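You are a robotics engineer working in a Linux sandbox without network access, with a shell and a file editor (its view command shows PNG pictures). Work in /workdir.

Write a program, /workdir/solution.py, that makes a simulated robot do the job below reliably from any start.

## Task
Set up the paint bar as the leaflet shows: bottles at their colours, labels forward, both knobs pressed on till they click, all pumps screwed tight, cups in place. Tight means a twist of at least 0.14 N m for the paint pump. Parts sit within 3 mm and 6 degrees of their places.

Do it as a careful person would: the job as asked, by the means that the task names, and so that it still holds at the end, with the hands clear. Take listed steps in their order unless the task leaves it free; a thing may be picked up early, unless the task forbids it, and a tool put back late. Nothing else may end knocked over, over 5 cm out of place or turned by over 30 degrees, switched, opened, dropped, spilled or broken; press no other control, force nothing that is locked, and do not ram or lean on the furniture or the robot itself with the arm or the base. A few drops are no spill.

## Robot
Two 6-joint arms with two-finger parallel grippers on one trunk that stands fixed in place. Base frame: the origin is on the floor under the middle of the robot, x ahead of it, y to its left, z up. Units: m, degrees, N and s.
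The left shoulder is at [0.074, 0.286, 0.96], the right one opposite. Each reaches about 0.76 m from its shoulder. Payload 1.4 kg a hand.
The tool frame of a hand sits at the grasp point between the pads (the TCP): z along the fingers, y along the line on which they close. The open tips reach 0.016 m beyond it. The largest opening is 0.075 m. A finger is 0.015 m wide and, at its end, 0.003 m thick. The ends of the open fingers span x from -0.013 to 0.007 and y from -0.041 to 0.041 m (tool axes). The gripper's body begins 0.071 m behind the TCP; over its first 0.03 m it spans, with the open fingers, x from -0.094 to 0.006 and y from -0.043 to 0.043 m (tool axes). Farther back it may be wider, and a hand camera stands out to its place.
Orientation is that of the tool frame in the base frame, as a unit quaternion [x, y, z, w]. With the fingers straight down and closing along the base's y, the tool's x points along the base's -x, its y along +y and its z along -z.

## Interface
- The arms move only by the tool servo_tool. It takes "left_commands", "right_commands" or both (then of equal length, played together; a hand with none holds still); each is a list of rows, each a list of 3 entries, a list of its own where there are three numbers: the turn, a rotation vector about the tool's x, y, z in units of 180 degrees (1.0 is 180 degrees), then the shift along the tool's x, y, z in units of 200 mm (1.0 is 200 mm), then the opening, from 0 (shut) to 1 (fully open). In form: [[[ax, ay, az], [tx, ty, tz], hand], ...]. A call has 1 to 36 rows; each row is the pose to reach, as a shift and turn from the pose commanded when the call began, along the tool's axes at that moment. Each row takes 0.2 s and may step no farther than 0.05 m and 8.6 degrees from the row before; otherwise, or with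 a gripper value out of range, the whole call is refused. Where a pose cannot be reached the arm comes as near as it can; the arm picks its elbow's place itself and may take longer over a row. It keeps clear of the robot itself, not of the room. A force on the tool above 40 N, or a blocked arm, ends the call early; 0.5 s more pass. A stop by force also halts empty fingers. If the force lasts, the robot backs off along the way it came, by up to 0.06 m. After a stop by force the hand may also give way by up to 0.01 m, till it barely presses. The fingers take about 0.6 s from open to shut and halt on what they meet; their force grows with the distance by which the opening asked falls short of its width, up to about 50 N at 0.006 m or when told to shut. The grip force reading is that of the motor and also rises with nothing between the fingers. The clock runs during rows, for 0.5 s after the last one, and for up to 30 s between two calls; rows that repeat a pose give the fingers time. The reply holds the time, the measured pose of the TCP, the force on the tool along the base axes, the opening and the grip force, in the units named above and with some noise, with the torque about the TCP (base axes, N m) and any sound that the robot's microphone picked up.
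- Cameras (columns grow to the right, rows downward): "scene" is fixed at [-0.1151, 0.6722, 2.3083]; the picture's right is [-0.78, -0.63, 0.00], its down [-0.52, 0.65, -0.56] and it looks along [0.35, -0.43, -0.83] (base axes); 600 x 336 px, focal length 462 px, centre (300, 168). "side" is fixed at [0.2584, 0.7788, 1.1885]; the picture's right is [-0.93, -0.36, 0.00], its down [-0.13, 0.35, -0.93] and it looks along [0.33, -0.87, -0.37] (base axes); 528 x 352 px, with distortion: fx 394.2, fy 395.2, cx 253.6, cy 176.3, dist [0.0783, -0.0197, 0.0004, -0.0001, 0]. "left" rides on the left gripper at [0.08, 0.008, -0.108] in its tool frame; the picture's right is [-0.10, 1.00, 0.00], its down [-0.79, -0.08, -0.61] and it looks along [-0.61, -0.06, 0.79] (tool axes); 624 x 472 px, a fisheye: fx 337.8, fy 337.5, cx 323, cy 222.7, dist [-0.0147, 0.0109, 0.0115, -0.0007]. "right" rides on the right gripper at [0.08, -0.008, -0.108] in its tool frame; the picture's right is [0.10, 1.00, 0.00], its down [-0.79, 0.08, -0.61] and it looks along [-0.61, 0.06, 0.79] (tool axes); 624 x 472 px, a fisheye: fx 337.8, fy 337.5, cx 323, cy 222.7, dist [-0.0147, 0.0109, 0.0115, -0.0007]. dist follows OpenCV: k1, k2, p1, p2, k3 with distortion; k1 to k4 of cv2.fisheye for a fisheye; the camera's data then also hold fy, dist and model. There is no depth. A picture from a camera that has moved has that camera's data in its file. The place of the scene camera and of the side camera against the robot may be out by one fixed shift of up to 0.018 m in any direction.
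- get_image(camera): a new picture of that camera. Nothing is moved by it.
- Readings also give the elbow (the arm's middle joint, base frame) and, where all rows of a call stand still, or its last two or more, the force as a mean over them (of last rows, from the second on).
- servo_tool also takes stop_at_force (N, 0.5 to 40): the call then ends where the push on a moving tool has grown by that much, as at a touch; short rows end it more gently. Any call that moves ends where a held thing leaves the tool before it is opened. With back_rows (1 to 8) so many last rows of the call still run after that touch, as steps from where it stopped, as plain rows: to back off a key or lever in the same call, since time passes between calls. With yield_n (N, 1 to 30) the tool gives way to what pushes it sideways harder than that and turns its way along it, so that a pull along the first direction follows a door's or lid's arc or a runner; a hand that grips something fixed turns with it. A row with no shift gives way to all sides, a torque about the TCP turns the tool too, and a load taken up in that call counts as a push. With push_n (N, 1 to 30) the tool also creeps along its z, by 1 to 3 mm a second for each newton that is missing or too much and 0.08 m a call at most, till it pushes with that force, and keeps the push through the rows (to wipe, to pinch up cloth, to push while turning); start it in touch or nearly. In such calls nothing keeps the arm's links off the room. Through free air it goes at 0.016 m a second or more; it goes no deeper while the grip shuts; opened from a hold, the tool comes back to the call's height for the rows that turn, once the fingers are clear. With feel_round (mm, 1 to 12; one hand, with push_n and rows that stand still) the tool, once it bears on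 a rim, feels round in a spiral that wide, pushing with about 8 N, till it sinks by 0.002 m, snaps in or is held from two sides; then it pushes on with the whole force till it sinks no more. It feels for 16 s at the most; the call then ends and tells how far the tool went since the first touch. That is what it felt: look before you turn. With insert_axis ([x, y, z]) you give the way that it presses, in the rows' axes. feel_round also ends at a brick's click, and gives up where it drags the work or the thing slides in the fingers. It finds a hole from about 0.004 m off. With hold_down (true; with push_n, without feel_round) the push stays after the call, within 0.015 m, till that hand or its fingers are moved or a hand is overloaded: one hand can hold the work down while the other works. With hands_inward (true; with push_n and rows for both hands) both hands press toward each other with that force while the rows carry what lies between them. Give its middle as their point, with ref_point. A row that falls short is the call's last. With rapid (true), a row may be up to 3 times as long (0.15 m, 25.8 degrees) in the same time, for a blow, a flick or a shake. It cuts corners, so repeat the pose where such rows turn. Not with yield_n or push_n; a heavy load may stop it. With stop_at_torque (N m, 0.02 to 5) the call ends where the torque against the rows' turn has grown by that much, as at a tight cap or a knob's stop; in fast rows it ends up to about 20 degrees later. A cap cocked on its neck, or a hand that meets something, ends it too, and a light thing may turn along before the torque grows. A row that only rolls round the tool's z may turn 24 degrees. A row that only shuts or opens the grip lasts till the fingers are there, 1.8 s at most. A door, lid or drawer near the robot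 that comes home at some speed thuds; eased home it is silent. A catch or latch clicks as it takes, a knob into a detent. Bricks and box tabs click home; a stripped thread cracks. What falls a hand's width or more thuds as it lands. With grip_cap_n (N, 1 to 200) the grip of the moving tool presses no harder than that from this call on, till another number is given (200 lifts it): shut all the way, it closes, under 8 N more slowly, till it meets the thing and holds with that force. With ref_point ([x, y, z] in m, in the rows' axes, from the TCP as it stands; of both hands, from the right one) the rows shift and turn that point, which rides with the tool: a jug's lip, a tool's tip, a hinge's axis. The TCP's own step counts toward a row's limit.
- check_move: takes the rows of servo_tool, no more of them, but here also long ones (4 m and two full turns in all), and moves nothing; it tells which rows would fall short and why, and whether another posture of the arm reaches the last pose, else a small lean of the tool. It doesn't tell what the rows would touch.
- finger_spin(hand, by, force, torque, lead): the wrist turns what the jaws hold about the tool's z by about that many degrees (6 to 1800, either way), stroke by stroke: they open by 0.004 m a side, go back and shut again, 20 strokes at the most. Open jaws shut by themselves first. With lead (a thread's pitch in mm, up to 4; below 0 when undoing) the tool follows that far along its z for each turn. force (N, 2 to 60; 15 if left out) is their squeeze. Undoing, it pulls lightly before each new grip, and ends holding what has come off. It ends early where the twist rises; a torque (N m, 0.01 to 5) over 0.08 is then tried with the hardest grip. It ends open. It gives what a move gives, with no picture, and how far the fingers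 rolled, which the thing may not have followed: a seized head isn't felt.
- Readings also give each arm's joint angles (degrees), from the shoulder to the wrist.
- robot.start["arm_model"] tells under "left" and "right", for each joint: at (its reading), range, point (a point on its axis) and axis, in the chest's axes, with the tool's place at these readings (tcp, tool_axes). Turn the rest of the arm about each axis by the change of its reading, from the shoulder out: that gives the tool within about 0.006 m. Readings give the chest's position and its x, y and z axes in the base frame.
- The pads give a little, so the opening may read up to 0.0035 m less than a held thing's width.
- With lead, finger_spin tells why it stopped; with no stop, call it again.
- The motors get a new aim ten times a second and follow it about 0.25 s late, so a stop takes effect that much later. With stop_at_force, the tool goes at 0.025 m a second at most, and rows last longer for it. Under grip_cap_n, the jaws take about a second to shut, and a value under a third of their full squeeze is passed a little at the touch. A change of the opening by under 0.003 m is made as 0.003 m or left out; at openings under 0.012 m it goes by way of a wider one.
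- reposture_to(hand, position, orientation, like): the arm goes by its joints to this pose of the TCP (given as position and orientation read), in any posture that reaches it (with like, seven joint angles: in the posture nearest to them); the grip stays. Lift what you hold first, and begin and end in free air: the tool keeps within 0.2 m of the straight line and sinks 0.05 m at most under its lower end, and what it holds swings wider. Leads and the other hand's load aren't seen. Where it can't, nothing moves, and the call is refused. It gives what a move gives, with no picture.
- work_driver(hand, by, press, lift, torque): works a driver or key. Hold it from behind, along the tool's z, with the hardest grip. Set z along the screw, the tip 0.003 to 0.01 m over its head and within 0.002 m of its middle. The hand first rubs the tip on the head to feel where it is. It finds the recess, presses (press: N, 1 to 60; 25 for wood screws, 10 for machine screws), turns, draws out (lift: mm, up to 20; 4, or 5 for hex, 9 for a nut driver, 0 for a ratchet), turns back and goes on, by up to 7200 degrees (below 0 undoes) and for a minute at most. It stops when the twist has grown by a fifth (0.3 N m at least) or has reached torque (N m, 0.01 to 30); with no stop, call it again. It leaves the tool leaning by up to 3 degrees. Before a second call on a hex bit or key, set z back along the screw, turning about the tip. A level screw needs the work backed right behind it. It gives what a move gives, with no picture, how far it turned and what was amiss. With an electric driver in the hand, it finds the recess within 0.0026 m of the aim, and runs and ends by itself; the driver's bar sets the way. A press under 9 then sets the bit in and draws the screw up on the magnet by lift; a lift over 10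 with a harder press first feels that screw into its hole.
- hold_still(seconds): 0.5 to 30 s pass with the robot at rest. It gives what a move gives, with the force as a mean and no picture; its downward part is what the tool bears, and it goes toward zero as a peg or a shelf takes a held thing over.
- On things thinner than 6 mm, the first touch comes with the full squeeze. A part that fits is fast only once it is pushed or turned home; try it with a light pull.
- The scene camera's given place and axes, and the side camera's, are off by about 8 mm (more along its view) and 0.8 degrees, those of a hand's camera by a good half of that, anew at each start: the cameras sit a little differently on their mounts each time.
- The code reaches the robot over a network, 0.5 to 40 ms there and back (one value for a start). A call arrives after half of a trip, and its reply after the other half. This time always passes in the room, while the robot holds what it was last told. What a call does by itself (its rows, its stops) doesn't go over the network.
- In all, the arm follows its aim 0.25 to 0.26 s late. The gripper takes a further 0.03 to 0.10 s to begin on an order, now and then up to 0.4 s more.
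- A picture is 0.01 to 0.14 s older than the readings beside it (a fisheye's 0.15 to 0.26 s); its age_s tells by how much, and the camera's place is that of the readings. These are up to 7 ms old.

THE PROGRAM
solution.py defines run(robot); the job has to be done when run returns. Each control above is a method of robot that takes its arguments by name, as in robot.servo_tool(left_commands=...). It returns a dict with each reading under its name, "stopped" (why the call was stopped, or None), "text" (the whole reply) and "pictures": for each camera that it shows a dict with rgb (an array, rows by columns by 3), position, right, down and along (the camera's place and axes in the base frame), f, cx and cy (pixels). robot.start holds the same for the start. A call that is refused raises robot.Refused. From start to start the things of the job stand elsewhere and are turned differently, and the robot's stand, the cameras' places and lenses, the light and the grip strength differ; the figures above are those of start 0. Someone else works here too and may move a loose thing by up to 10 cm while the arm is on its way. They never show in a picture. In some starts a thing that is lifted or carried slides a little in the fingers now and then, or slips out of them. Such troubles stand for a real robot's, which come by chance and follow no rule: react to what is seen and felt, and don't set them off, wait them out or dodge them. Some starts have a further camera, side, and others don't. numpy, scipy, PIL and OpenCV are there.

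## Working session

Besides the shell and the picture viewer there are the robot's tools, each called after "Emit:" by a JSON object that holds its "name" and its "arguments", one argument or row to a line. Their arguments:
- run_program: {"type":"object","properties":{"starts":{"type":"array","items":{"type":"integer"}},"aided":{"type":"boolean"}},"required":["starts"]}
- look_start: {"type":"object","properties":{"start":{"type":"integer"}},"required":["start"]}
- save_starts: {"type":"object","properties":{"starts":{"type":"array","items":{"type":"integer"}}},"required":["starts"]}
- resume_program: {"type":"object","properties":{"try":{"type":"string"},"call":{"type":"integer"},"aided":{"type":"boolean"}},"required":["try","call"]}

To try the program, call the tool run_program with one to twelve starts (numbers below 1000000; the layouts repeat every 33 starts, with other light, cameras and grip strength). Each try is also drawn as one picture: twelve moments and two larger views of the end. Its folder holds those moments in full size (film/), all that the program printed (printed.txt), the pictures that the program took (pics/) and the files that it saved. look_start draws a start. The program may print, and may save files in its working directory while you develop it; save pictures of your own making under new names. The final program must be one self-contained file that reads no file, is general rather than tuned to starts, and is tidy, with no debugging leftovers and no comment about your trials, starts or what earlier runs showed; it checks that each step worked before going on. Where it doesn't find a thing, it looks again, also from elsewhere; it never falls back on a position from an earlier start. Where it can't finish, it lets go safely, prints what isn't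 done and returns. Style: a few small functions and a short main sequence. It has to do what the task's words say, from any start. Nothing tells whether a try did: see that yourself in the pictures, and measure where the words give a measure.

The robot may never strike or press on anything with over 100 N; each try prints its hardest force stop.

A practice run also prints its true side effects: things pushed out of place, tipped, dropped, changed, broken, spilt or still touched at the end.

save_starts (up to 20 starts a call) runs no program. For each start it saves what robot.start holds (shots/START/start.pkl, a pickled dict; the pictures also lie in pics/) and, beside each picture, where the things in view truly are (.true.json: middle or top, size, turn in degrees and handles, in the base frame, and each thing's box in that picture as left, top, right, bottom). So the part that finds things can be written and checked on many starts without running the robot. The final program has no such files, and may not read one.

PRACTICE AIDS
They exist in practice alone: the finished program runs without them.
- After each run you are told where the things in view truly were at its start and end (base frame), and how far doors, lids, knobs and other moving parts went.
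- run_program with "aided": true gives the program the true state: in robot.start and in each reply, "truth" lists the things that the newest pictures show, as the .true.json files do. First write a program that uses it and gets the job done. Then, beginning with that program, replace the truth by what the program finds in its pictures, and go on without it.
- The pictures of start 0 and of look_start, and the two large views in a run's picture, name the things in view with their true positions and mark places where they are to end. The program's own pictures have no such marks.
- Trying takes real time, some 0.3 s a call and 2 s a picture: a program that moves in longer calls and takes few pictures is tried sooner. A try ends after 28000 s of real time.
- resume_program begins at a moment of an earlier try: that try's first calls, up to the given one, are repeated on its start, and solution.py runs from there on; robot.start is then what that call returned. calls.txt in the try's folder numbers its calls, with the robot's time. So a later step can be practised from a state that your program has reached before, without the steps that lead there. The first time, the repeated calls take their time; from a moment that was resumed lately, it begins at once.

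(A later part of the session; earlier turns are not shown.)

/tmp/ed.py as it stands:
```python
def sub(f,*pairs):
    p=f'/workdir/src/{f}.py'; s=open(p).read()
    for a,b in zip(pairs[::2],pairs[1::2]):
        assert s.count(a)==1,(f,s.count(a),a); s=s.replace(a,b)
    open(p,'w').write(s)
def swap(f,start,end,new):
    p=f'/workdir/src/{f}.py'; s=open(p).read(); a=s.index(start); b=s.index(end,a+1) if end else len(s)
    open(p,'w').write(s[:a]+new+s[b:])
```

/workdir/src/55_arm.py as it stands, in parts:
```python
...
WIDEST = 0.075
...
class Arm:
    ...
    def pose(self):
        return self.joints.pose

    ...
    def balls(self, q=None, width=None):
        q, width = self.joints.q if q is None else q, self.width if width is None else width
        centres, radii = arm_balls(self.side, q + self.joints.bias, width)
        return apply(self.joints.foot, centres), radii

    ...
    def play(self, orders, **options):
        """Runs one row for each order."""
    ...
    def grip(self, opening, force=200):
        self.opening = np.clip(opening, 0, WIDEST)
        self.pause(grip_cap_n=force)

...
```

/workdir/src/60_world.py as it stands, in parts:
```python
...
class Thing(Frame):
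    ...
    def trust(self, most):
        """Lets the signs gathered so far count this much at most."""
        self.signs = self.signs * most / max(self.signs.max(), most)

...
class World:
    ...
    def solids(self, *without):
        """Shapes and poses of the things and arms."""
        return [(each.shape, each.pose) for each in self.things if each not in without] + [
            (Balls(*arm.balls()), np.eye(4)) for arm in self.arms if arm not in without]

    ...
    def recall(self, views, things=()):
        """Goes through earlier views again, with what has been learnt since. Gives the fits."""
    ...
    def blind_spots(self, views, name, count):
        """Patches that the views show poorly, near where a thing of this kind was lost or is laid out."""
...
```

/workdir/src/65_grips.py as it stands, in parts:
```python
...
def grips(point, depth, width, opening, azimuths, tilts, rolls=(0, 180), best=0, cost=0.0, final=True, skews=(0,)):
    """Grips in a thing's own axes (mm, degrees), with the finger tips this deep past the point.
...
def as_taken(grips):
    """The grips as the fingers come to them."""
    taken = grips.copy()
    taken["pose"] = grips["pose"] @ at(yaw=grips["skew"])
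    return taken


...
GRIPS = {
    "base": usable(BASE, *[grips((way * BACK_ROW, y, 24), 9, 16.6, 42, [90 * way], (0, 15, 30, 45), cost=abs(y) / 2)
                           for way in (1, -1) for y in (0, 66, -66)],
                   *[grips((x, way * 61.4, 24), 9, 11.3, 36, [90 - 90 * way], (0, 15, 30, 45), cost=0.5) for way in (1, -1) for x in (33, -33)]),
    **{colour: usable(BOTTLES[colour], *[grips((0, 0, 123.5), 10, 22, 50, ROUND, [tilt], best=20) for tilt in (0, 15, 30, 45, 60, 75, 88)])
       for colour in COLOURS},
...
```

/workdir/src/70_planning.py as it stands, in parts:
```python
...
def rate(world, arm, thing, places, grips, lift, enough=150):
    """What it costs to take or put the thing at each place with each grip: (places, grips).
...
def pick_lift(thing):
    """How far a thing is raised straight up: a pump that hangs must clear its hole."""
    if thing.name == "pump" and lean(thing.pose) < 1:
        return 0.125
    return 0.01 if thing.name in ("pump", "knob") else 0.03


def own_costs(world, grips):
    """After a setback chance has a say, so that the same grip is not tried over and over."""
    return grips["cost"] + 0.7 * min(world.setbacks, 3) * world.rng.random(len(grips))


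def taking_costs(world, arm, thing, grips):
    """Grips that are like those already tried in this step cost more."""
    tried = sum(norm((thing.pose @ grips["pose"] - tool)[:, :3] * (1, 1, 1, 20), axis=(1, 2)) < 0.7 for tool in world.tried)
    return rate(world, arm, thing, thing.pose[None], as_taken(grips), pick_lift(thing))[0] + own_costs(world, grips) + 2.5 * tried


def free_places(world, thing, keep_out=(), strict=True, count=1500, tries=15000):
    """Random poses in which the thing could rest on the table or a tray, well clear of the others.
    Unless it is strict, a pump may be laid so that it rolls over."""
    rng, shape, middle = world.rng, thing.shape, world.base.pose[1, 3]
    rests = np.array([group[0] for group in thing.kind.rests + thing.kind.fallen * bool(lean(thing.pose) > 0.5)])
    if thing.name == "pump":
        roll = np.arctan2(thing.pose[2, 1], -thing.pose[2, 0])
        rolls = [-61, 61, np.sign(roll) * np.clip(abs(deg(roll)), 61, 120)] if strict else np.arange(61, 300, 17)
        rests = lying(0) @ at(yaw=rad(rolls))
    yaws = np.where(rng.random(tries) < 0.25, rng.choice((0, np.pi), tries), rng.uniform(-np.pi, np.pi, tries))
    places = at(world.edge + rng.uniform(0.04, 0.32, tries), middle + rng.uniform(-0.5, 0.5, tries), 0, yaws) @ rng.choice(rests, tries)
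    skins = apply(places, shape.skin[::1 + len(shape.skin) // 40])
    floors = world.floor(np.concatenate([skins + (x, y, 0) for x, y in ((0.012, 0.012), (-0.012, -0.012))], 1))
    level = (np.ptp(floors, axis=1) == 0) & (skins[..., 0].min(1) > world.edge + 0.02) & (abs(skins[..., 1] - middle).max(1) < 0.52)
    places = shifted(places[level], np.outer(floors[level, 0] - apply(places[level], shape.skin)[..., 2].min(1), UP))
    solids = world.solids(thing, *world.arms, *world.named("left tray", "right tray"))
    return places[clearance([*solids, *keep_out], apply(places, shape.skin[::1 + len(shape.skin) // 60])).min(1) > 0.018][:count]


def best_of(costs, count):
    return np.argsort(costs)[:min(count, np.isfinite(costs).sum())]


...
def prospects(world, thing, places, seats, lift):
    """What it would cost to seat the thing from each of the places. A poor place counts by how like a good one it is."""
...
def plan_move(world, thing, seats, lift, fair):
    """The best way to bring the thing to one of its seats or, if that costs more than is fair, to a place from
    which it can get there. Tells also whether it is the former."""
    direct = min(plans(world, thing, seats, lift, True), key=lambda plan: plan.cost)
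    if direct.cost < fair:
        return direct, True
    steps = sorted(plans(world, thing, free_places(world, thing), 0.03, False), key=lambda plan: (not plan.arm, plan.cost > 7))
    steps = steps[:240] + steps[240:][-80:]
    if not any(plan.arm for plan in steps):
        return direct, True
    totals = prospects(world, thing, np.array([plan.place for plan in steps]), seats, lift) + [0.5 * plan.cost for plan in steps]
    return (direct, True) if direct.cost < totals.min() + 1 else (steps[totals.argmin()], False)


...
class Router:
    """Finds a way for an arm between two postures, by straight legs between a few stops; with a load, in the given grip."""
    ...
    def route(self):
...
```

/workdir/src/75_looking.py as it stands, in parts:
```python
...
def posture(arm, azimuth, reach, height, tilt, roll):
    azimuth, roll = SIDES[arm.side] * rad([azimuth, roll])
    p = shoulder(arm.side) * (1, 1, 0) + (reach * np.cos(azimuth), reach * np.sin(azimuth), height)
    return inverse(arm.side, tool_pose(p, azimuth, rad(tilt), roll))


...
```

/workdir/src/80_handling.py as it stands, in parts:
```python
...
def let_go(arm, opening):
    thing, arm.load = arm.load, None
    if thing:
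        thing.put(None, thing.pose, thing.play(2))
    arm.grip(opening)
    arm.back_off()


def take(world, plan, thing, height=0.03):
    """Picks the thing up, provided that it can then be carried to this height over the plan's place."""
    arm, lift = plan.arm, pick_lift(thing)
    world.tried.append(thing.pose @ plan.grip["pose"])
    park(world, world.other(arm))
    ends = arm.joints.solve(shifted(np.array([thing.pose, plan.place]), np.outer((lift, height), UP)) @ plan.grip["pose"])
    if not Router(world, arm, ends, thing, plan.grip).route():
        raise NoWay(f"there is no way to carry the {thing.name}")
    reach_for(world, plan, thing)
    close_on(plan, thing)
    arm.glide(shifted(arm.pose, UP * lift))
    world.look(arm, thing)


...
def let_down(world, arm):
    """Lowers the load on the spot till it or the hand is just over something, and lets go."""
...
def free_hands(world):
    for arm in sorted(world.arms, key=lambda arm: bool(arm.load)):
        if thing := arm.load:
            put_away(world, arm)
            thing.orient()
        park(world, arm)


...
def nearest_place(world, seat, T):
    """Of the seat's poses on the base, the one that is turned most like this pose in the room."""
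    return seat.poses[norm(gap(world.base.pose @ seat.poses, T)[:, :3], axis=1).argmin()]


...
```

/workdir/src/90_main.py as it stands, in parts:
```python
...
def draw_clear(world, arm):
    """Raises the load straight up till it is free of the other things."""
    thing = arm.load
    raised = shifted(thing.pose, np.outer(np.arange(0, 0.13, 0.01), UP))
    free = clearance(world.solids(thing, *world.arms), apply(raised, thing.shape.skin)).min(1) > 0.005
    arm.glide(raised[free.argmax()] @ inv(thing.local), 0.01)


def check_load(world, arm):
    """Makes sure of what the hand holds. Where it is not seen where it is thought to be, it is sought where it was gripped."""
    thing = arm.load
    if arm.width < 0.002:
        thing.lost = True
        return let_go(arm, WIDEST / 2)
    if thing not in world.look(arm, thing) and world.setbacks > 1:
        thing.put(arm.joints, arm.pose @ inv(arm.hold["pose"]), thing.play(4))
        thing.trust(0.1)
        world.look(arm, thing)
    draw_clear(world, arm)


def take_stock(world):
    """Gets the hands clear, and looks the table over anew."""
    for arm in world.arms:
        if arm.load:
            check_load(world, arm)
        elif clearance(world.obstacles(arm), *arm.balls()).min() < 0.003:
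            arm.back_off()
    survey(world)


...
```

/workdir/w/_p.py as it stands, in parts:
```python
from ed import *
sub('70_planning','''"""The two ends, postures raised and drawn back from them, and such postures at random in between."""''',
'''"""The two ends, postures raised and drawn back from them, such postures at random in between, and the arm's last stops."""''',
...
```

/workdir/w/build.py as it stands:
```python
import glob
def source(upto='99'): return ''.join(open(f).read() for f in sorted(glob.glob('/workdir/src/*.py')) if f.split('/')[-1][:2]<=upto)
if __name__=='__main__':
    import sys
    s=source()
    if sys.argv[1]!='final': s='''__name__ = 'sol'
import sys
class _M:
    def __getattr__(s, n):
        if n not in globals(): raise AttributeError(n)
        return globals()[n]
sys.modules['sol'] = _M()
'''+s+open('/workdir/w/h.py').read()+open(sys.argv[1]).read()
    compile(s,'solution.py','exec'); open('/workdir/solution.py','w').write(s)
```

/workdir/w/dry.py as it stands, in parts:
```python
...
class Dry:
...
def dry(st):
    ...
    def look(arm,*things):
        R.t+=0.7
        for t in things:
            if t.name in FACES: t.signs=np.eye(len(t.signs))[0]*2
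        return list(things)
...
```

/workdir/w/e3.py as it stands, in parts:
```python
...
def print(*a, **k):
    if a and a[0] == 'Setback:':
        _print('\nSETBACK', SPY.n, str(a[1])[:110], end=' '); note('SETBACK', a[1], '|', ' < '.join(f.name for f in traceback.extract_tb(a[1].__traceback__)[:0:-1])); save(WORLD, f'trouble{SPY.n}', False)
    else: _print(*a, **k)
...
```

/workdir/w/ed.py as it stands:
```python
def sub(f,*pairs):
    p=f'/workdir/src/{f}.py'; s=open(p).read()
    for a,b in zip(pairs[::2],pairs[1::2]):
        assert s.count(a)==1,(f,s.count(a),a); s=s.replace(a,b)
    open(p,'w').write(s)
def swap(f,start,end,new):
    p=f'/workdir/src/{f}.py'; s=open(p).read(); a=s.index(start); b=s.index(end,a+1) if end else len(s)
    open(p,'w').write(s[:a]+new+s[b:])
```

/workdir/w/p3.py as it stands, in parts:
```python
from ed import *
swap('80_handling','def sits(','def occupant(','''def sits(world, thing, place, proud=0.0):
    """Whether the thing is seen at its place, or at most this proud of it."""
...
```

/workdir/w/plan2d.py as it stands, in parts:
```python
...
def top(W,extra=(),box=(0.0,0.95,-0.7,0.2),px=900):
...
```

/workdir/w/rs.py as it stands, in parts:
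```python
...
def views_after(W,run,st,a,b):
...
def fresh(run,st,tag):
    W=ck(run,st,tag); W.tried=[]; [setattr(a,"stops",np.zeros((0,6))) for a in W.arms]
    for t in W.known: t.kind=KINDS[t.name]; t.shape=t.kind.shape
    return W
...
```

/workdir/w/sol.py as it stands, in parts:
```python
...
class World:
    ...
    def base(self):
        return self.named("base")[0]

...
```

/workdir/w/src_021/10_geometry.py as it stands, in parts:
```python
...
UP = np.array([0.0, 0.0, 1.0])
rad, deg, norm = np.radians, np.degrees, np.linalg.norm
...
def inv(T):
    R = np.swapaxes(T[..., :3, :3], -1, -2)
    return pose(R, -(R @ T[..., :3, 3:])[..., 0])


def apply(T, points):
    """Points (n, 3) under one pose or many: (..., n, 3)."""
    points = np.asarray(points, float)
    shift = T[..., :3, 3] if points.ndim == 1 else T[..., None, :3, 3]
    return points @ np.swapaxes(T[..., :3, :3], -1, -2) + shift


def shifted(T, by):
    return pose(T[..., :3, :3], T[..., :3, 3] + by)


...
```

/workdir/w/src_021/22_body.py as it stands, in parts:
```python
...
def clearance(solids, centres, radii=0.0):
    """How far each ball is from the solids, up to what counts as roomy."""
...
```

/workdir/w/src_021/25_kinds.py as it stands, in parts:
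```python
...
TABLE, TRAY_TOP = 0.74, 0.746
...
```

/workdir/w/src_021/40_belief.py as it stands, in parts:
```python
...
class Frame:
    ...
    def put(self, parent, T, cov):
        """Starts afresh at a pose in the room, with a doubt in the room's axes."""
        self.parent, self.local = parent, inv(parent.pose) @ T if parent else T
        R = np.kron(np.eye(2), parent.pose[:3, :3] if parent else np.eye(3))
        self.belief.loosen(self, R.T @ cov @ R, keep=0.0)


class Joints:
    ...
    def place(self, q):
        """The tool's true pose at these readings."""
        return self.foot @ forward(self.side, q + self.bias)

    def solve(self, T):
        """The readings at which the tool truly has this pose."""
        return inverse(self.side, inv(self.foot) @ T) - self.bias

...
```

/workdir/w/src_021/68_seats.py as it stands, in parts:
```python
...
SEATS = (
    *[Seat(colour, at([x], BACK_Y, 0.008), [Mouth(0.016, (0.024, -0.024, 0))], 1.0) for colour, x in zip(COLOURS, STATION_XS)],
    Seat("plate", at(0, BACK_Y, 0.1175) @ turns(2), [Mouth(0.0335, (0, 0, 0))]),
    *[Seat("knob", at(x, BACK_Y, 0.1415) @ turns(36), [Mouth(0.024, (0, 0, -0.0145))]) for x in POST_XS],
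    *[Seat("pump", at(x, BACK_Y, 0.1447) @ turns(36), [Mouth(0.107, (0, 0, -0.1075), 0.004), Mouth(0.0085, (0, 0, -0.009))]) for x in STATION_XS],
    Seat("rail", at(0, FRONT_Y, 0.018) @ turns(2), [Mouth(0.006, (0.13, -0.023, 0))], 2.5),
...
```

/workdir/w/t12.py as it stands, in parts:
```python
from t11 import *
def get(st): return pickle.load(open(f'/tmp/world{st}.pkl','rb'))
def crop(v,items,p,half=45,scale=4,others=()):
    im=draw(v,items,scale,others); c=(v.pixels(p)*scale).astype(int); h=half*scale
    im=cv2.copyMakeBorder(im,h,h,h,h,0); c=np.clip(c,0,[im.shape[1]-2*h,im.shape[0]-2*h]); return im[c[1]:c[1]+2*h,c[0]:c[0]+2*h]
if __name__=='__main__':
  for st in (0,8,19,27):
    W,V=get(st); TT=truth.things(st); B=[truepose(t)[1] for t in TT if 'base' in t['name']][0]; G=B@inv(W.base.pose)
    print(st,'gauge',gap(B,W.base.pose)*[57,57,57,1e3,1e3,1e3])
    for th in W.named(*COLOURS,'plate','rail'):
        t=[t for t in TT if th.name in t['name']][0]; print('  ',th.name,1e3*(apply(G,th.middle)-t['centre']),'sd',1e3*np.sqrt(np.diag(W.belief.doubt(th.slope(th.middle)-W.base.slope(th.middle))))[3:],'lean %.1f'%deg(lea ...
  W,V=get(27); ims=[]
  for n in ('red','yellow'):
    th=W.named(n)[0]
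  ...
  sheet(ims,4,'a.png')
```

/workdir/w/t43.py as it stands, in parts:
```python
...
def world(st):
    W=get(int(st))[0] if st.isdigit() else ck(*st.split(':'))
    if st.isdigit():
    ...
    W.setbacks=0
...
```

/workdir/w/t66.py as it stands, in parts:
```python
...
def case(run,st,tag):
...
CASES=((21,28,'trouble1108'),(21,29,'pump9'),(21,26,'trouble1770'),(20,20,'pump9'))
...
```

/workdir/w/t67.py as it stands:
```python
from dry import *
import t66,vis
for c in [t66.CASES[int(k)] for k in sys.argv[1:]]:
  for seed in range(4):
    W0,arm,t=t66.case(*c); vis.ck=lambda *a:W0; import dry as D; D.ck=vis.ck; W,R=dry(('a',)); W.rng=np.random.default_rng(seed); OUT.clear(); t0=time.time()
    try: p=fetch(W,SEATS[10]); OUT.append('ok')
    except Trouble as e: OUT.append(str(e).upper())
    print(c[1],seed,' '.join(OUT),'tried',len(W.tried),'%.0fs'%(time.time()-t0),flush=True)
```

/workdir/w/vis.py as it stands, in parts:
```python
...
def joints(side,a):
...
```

```bash
cd /workdir/w; cat > t68.py <<'EOF'
from rs import *
import t66,time
W,arm,t=t66.case(*t66.CASES[1]); seat=SEATS[10]; W.rng=np.random.default_rng(3)
for k in range(5):
    plan,final=plan_move(W,t,W.base.pose@seat.poses,0.119,7); g=plan.grip; W.tried.append(t.pose@g['pose'])
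    ends=arm.joints.solve(shifted(np.array([t.pose,plan.place]),np.outer((0.01,0.03),UP))@g['pose']); mid=posture(arm,20,0.35,0.93,40,0); T=t.pose@g['pose']
    r=[bool(Router(W,arm,e,t,g).route()) for e in (ends,(ends[0],mid),(mid,ends[1]))]
    R=Router(W,arm,ends,t,g)
    print('%.1f w%d sk%d tilt %.0f az %.0f'%(plan.cost,1e3*g['width'],deg(g['skew']),deg(np.arccos(-T[2,2])),deg(np.arctan2(T[1,2],T[0,2]))),r,deg(ends).round().tolist(),plan.place[:3,3].round(2),(1e3*R.end_room.min(1)).round(1),R.end_room.argmin(1),R.end_room.shape)
from plan2d import top
cv2.imwrite('a.png',top(W,[(tuple(x[0] if x.ndim==3 else x for x in R.balls(ends)),(0,0,255))],box=(0.2,0.85,-0.7,-0.05),px=700))
EOF
python t68.py
```

```text
16.4 w6 sk26 tilt 61 az 2 [True, True, True] [[-4.0, 73.0, 65.0, -18.0, -4.0, -80.0], [8.0, 56.0, 73.0, 31.0, 43.0, -7.0]] [ 0.46 -0.36  0.76] [-6.  30.3] [ 65 103] (2, 137)
11.6 w6 sk26 tilt 58 az -21 [True, True, True] [[2.0, 80.0, 49.0, -5.0, 21.0, -77.0], [31.0, 72.0, 44.0, 35.0, 32.0, -47.0]] [ 0.59 -0.19  0.76] [-10.9  30. ] [ 65 103] (2, 137)
14.9 w6 sk26 tilt 59 az -9 [False, False, True] [[-1.0, 75.0, 59.0, -13.0, 9.0, -79.0], [29.0, 75.0, 38.0, 37.0, 32.0, -37.0]] [ 0.58 -0.19  0.76] [-10.  30.] [ 65 103] (2, 137)
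17.4 w6 sk26 tilt 58 az -21 [True, True, True] [[2.0, 80.0, 49.0, -5.0, 21.0, -77.0], [33.0, 74.0, 42.0, 33.0, 28.0, -53.0]] [ 0.61 -0.16  0.76] [-10.9  30. ] [ 65 103] (2, 137)
19.4 w6 sk26 tilt 59 az -9 [False, True, True] [[-1.0, 75.0, 59.0, -13.0, 9.0, -79.0], [6.0, 62.0, 60.0, 50.0, 43.0, 0.0]] [ 0.44 -0.37  0.76] [-10.   30.3] [ 65 103] (2, 137)
```

```bash
cd /workdir/w; python - <<'EOF'
from ed import *
sub('80_handling','''    ends = arm.joints.solve(shifted(np.array([thing.pose, plan.place]), np.outer((lift, height), UP)) @ plan.grip["pose"])
    if not Router(world, arm, ends, thing, plan.grip).route():''','''    ends = shifted(np.array([thing.pose @ as_taken(plan.grip)["pose"], plan.place @ plan.grip["pose"]]), np.outer((lift, height), UP))
    if not Router(world, arm, arm.joints.solve(ends), thing, plan.grip).route():''')
EOF
cat > t69.py <<'EOF'
from rs import *
import t66,time
for c in t66.CASES:
    W,arm,t=t66.case(*c); G=GRIPS['pump']; costs=taking_costs(W,arm,t,G); some=best_of(costs,10)
    print(c[1],'roll %.0f'%deg(np.arctan2(t.pose[2,1],-t.pose[2,0])),t.pose[:3,2].round(2),t.signs.round(1)[:4])
    P=free_places(W,t); P2=free_places(W,t,strict=False); r=rate(W,arm,t,P,G[some],0.03,1e9); r2=rate(W,arm,t,P2,G[some],0.03,1e9)
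    for j,k in enumerate(some):
        g=G[k]; T=t.pose@as_taken(g)['pose']; S=T@inv(g['pose']); low=apply(S,t.shape.skin)[:,2].min()-TABLE
        sw=clearance(W.solids(t,*W.arms),apply(shifted(S,UP*0.01),t.shape.skin)).min()
        print('  %.1f w%d sk%d tilt %.0f az %.0f'%(costs[k],1e3*g['width'],deg(g['skew']),deg(np.arccos(-T[2,2])),deg(np.arctan2(T[1,2],T[0,2]))),'put %.1f n%d  loose %.1f n%d'%(r[:,j].min(),(r[:,j]<4).sum(),r2[:,j].min(),(r2[:,j]<4).sum()),'swung low %.0f clear %.0f'%(1e3*low,1e3*sw))
EOF
python t69.py
```

```text
28 roll 71 [-0.  1.  0.] [3.8 3.2 1.8 1. ]
  7.5 w21 sk10 tilt 39 az -52 put 0.6 n81  loose 0.6 n43 swung low -3 clear 6
  8.1 w6 sk-26 tilt 65 az 11 put 2.2 n3  loose 1.1 n23 swung low -50 clear 5
  8.6 w6 sk-26 tilt 64 az 0 put 3.0 n2  loose 1.0 n29 swung low -48 clear 4
  8.7 w21 sk-10 tilt 29 az -21 put 0.7 n31  loose 1.0 n18 swung low 2 clear 7
  8.7 w6 sk-26 tilt 66 az 22 put inf n0  loose 0.9 n25 swung low -50 clear 7
  9.5 w6 sk26 tilt 43 az 15 put 1.2 n15  loose 0.9 n25 swung low 11 clear 30
  12.9 w21 sk-10 tilt 27 az 0 put 0.8 n51  loose 0.8 n29 swung low 2 clear 6
  16.5 w6 sk26 tilt 34 az 0 put 1.0 n20  loose 1.0 n29 swung low 12 clear 30
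29 roll 78 [-0.36 -0.93 -0.  ] [ 1.1  0.1 -1.  -1.2]
  5.9 w6 sk0 tilt 51 az -47 put 0.7 n38  loose 0.8 n8 swung low -0 clear 18
  6.5 w6 sk-13 tilt 60 az -44 put 1.3 n16  loose 1.5 n3 swung low 13 clear 40
  6.5 w6 sk26 tilt 58 az -21 put 1.0 n16  loose 1.2 n2 swung low -44 clear 7
  6.7 w6 sk26 tilt 59 az -9 put 0.9 n29  loose 0.9 n11 swung low -44 clear 5
  6.8 w6 sk0 tilt 58 az -45 put 1.1 n18  loose 1.3 n3 swung low -0 clear 18
  7.0 w6 sk0 tilt 51 az -47 put 0.7 n38  loose 0.8 n9 swung low -0 clear 18
  7.1 w6 sk-13 tilt 58 az -45 put 1.1 n18  loose 1.3 n3 swung low 13 clear 40
  7.8 w6 sk-26 tilt 60 az -44 put 1.3 n16  loose 1.5 n3 swung low 12 clear 40
  8.1 w6 sk26 tilt 56 az -21 put 0.8 n17  loose 1.2 n3 swung low -43 clear 6
  8.3 w6 sk26 tilt 59 az -32 put 1.0 n11  loose 1.5 n3 swung low -36 clear 9
26 roll 61 [ 0.21  0.98 -0.02] [ 3.7  2.9  0.  -0.8]
  6.7 w6 sk26 tilt 40 az 2 put 1.1 n25  loose 0.8 n15 swung low 14 clear 18
  7.4 w6 sk13 tilt 37 az 3 put 1.0 n26  loose 0.8 n13 swung low 12 clear 13
  7.8 w6 sk26 tilt 37 az 3 put 1.0 n26  loose 0.8 n13 swung low 14 clear 17
  8.3 w6 sk-26 tilt 68 az 9 put inf n0  loose 0.9 n15 swung low -54 clear -2
  8.5 w6 sk-26 tilt 67 az -2 put 8.2 n0  loose 0.8 n20 swung low -54 clear -2
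  9.2 w6 sk-26 tilt 69 az 20 put inf n0  loose 1.3 n16 swung low -52 clear -3
  10.3 w6 sk26 tilt 40 az 18 put 1.5 n30  loose 1.0 n8 swung low 14 clear 17
  11.5 w6 sk-13 tilt 69 az -2 put inf n0  loose 0.9 n21 swung low -28 clear -3
  12.7 w6 sk13 tilt 40 az 2 put 1.1 n25  loose 0.8 n15 swung low 13 clear 13
  12.7 w6 sk26 tilt 29 az -14 put 1.0 n39  loose 0.7 n33 swung low 14 clear 17
20 roll 65 [ 0.32 -0.95 -0.05] [ 0.5  0.  -0.9 -1.6]
  4.7 w6 sk0 tilt 49 az -59 put 0.7 n71  loose 1.4 n7 swung low -0 clear 13
  5.2 w6 sk0 tilt 30 az -46 put 1.1 n21  loose 1.7 n2 swung low -0 clear 13
  5.7 w6 sk-13 tilt 51 az -51 put 0.7 n46  loose 1.3 n3 swung low 3 clear 13
  6.2 w6 sk13 tilt 29 az -19 put 0.9 n27  loose 0.9 n6 swung low -11 clear -3
  6.5 w6 sk13 tilt 49 az -59 put 0.7 n71  loose 1.4 n7 swung low -5 clear 1
  6.5 w6 sk0 tilt 21 az -2 put 0.8 n30  loose 0.9 n8 swung low -0 clear 13
  6.5 w6 sk0 tilt 26 az -25 put 0.9 n27  loose 1.0 n7 swung low -0 clear 13
  7.0 w6 sk-26 tilt 43 az -44 put 0.6 n71  loose 0.8 n19 swung low 7 clear 12
  7.2 w6 sk-26 tilt 51 az -51 put 0.7 n46  loose 1.3 n3 swung low 3 clear 13
  7.3 w6 sk0 tilt 33 az -39 put 1.3 n19  loose 1.5 n5 swung low -0 clear 13
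```

```bash
cd /workdir/w; python - <<'EOF'
from ed import *
swap('70_planning','def taking_costs(','def free_places(','''def taking_costs(world, arm, thing, grips):
    """Grips cost more if they swing the thing down onto the table, or are like those already tried in this step."""
    taken = as_taken(grips)
    swung = thing.pose @ taken["pose"] @ inv(grips["pose"])
    sunk = TABLE - (swung[:, 2, :3] @ thing.shape.skin[::7].T).min(1) - swung[:, 2, 3]
    tried = sum(norm((thing.pose @ grips["pose"] - tool)[:, :3] * (1, 1, 1, 20), axis=(1, 2)) < 0.7 for tool in world.tried)
    return rate(world, arm, thing, thing.pose[None], taken, pick_lift(thing))[0] + own_costs(world, grips) + 150 * sunk.clip(0) + 2.5 * tried


''')
sub('70_planning','''    totals = prospects(world, thing, np.array([plan.place for plan in steps]), seats, lift) + [0.5 * plan.cost for plan in steps]
''','''    totals = prospects(world, thing, np.array([plan.place for plan in steps]), seats, lift)
    totals += [max(plan.cost / 2, 1.5 * plan.cost - 7) for plan in steps]
''')
EOF
sed -i 's/W,R=dry((.a.,));/W,R=dry(("a",)); R.width=0.02;/' t67.py
(timeout 560 python t67.py 0 2 > /tmp/d1.txt 2>&1 &); timeout 560 python t67.py 1 3; sleep 20; cat /tmp/d1.txt
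```

```text
29 0 pu:r6.8/t51/w6 pu:r3.0/t10/w12 pu:r2.1/t50/w33 ok tried 3 12s
29 1 pu:r6.7/t51/w6 pu:r5.4/t14/w6 pu:r3.1/t40/w33 ok tried 3 10s
29 2 pu:r6.6/t51/w6 pu:r3.4/t10/w12 pu:r2.1/t50/w33 ok tried 3 12s
29 3 pu:r7.2/t51/w6 pu:r4.2/t25/w12 pu:r2.1/t50/w33 ok tried 3 13s
20 0 pu:r6.6/t30/w6 pu:r3.1/t11/w33 ok tried 2 10s
20 1 pu:r6.3/t30/w6 pu:r3.2/t13/w33 ok tried 2 11s
20 2 pu:r7.3/t30/w6 pu:r3.0/t10/w33 ok tried 2 22s
20 3 pu:r6.7/t30/w6 pu:r2.8/t20/w33 ok tried 2 8s
28 0 pu:r8.5/t39/w21 pu:r2.1/t50/w33 ok tried 2 5s
28 1 pu:r8.5/t39/w21 pu:r2.4/t40/w33 ok tried 2 5s
28 2 pu:r8.5/t39/w21 pu:r2.5/t40/w33 ok tried 2 5s
28 3 pu:r8.8/t39/w21 pu:r2.1/t50/w33 ok tried 2 5s
26 0 pu:r7.9/t39/w6 pu:r3.3/t40/w33 ok tried 2 5s
26 1 pu:r7.7/t39/w6 pu:r3.0/t40/w33 ok tried 2 6s
26 2 pu:r8.0/t39/w6 pu:r3.8/t21/w33 ok tried 2 5s
26 3 pu:r12.7/t40/w6 pu:r2.7/t50/w33 ok tried 2 6s
```

```bash
cd /workdir/w; python - <<'EOF'
from ed import *
swap('90_main','def check_load(','def take_stock(','''def seek_dropped(world, arm):
    """Looks whether what has left the hand is still there, or has dropped into the seat under it."""
    thing = arm.load
    let_go(arm, WIDEST / 2)
    for place in (world.base.pose @ nearest_place(world, seat, thing.pose) for seat in SEATS if seat.name == thing.name):
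        if norm((place - thing.pose)[:2, 3]) < 0.012:
            thing.put(None, place, thing.play(2))
    thing.lost = thing not in world.look(arm, thing)


def check_load(world, arm):
    """Where the load is not seen where it is thought to be, it is sought where it was gripped."""
    thing = arm.load
    if thing not in world.look(arm, thing) and world.setbacks > 1:
        thing.put(arm.joints, arm.pose @ inv(arm.hold["pose"]), thing.play(4))
        thing.trust(0.1)
        world.look(arm, thing)
    draw_clear(world, arm)


''')
sub('90_main','''        if arm.load:
            check_load(world, arm)
''','''        if arm.load and arm.width < 0.002:
            seek_dropped(world, arm)
        elif arm.load:
            check_load(world, arm)
''')
EOF
cat > t70.py <<'EOF'
from rs import *
W=fresh(21,26,'trouble1157'); V=views_after(W,21,26,1157,1200); print(len(V)); W.recall(V)
for k in range(6): print([(p.mean(0).round(2).tolist(),len(p)) for p in W.blind_spots(V,'pump',2)])
# let_down smoke
from dry import *
W,R=dry((21,30,'trouble1598')); a=W.arms[0]; R.width=a.width; W.setbacks=3; print(a.pose[:3,3]); let_down(W,a); print(a.pose[:3,3],a.load)
W,R=dry((21,30,'trouble1598')); a=W.arms[0]; R.width=a.width; W.setbacks=2; W.look=lambda *a:[]; check_load(W,a); free_hands(W); print(a.load)
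W,R=dry((21,30,'trouble1598')); a=W.arms[0]; R.width=a.width; t=a.load; seek_dropped(W,a); print(t.lost,t.pose[:3,3])
EOF
python t70.py
```

```text
12
[([0.7, -0.44, 0.76], 3), ([0.41, -0.45, 0.76], 7)]
[([0.69, -0.48, 0.76], 7), ([0.66, -0.63, 0.76], 2)]
[([0.71, -0.45, 0.76], 3), ([0.43, -0.52, 0.76], 8)]
[([0.71, -0.51, 0.76], 3), ([0.44, -0.51, 0.76], 6)]
[([0.7, -0.45, 0.76], 5), ([0.41, -0.46, 0.76], 9)]
[([0.74, -0.49, 0.76], 3), ([0.39, -0.47, 0.76], 2)]
[0.36 0.09 0.8 ]
[0.33 0.08 0.81] None
None
False [0.38 0.1  0.76]
```

```bash
cd /workdir; rm -rf runs/01[0-7]_* ; cp -r src w/src_022; python w/build.py w/e3.py; df -h . | tail -1
```

```text
/dev/vda        252G   14G   68G  17% /
```

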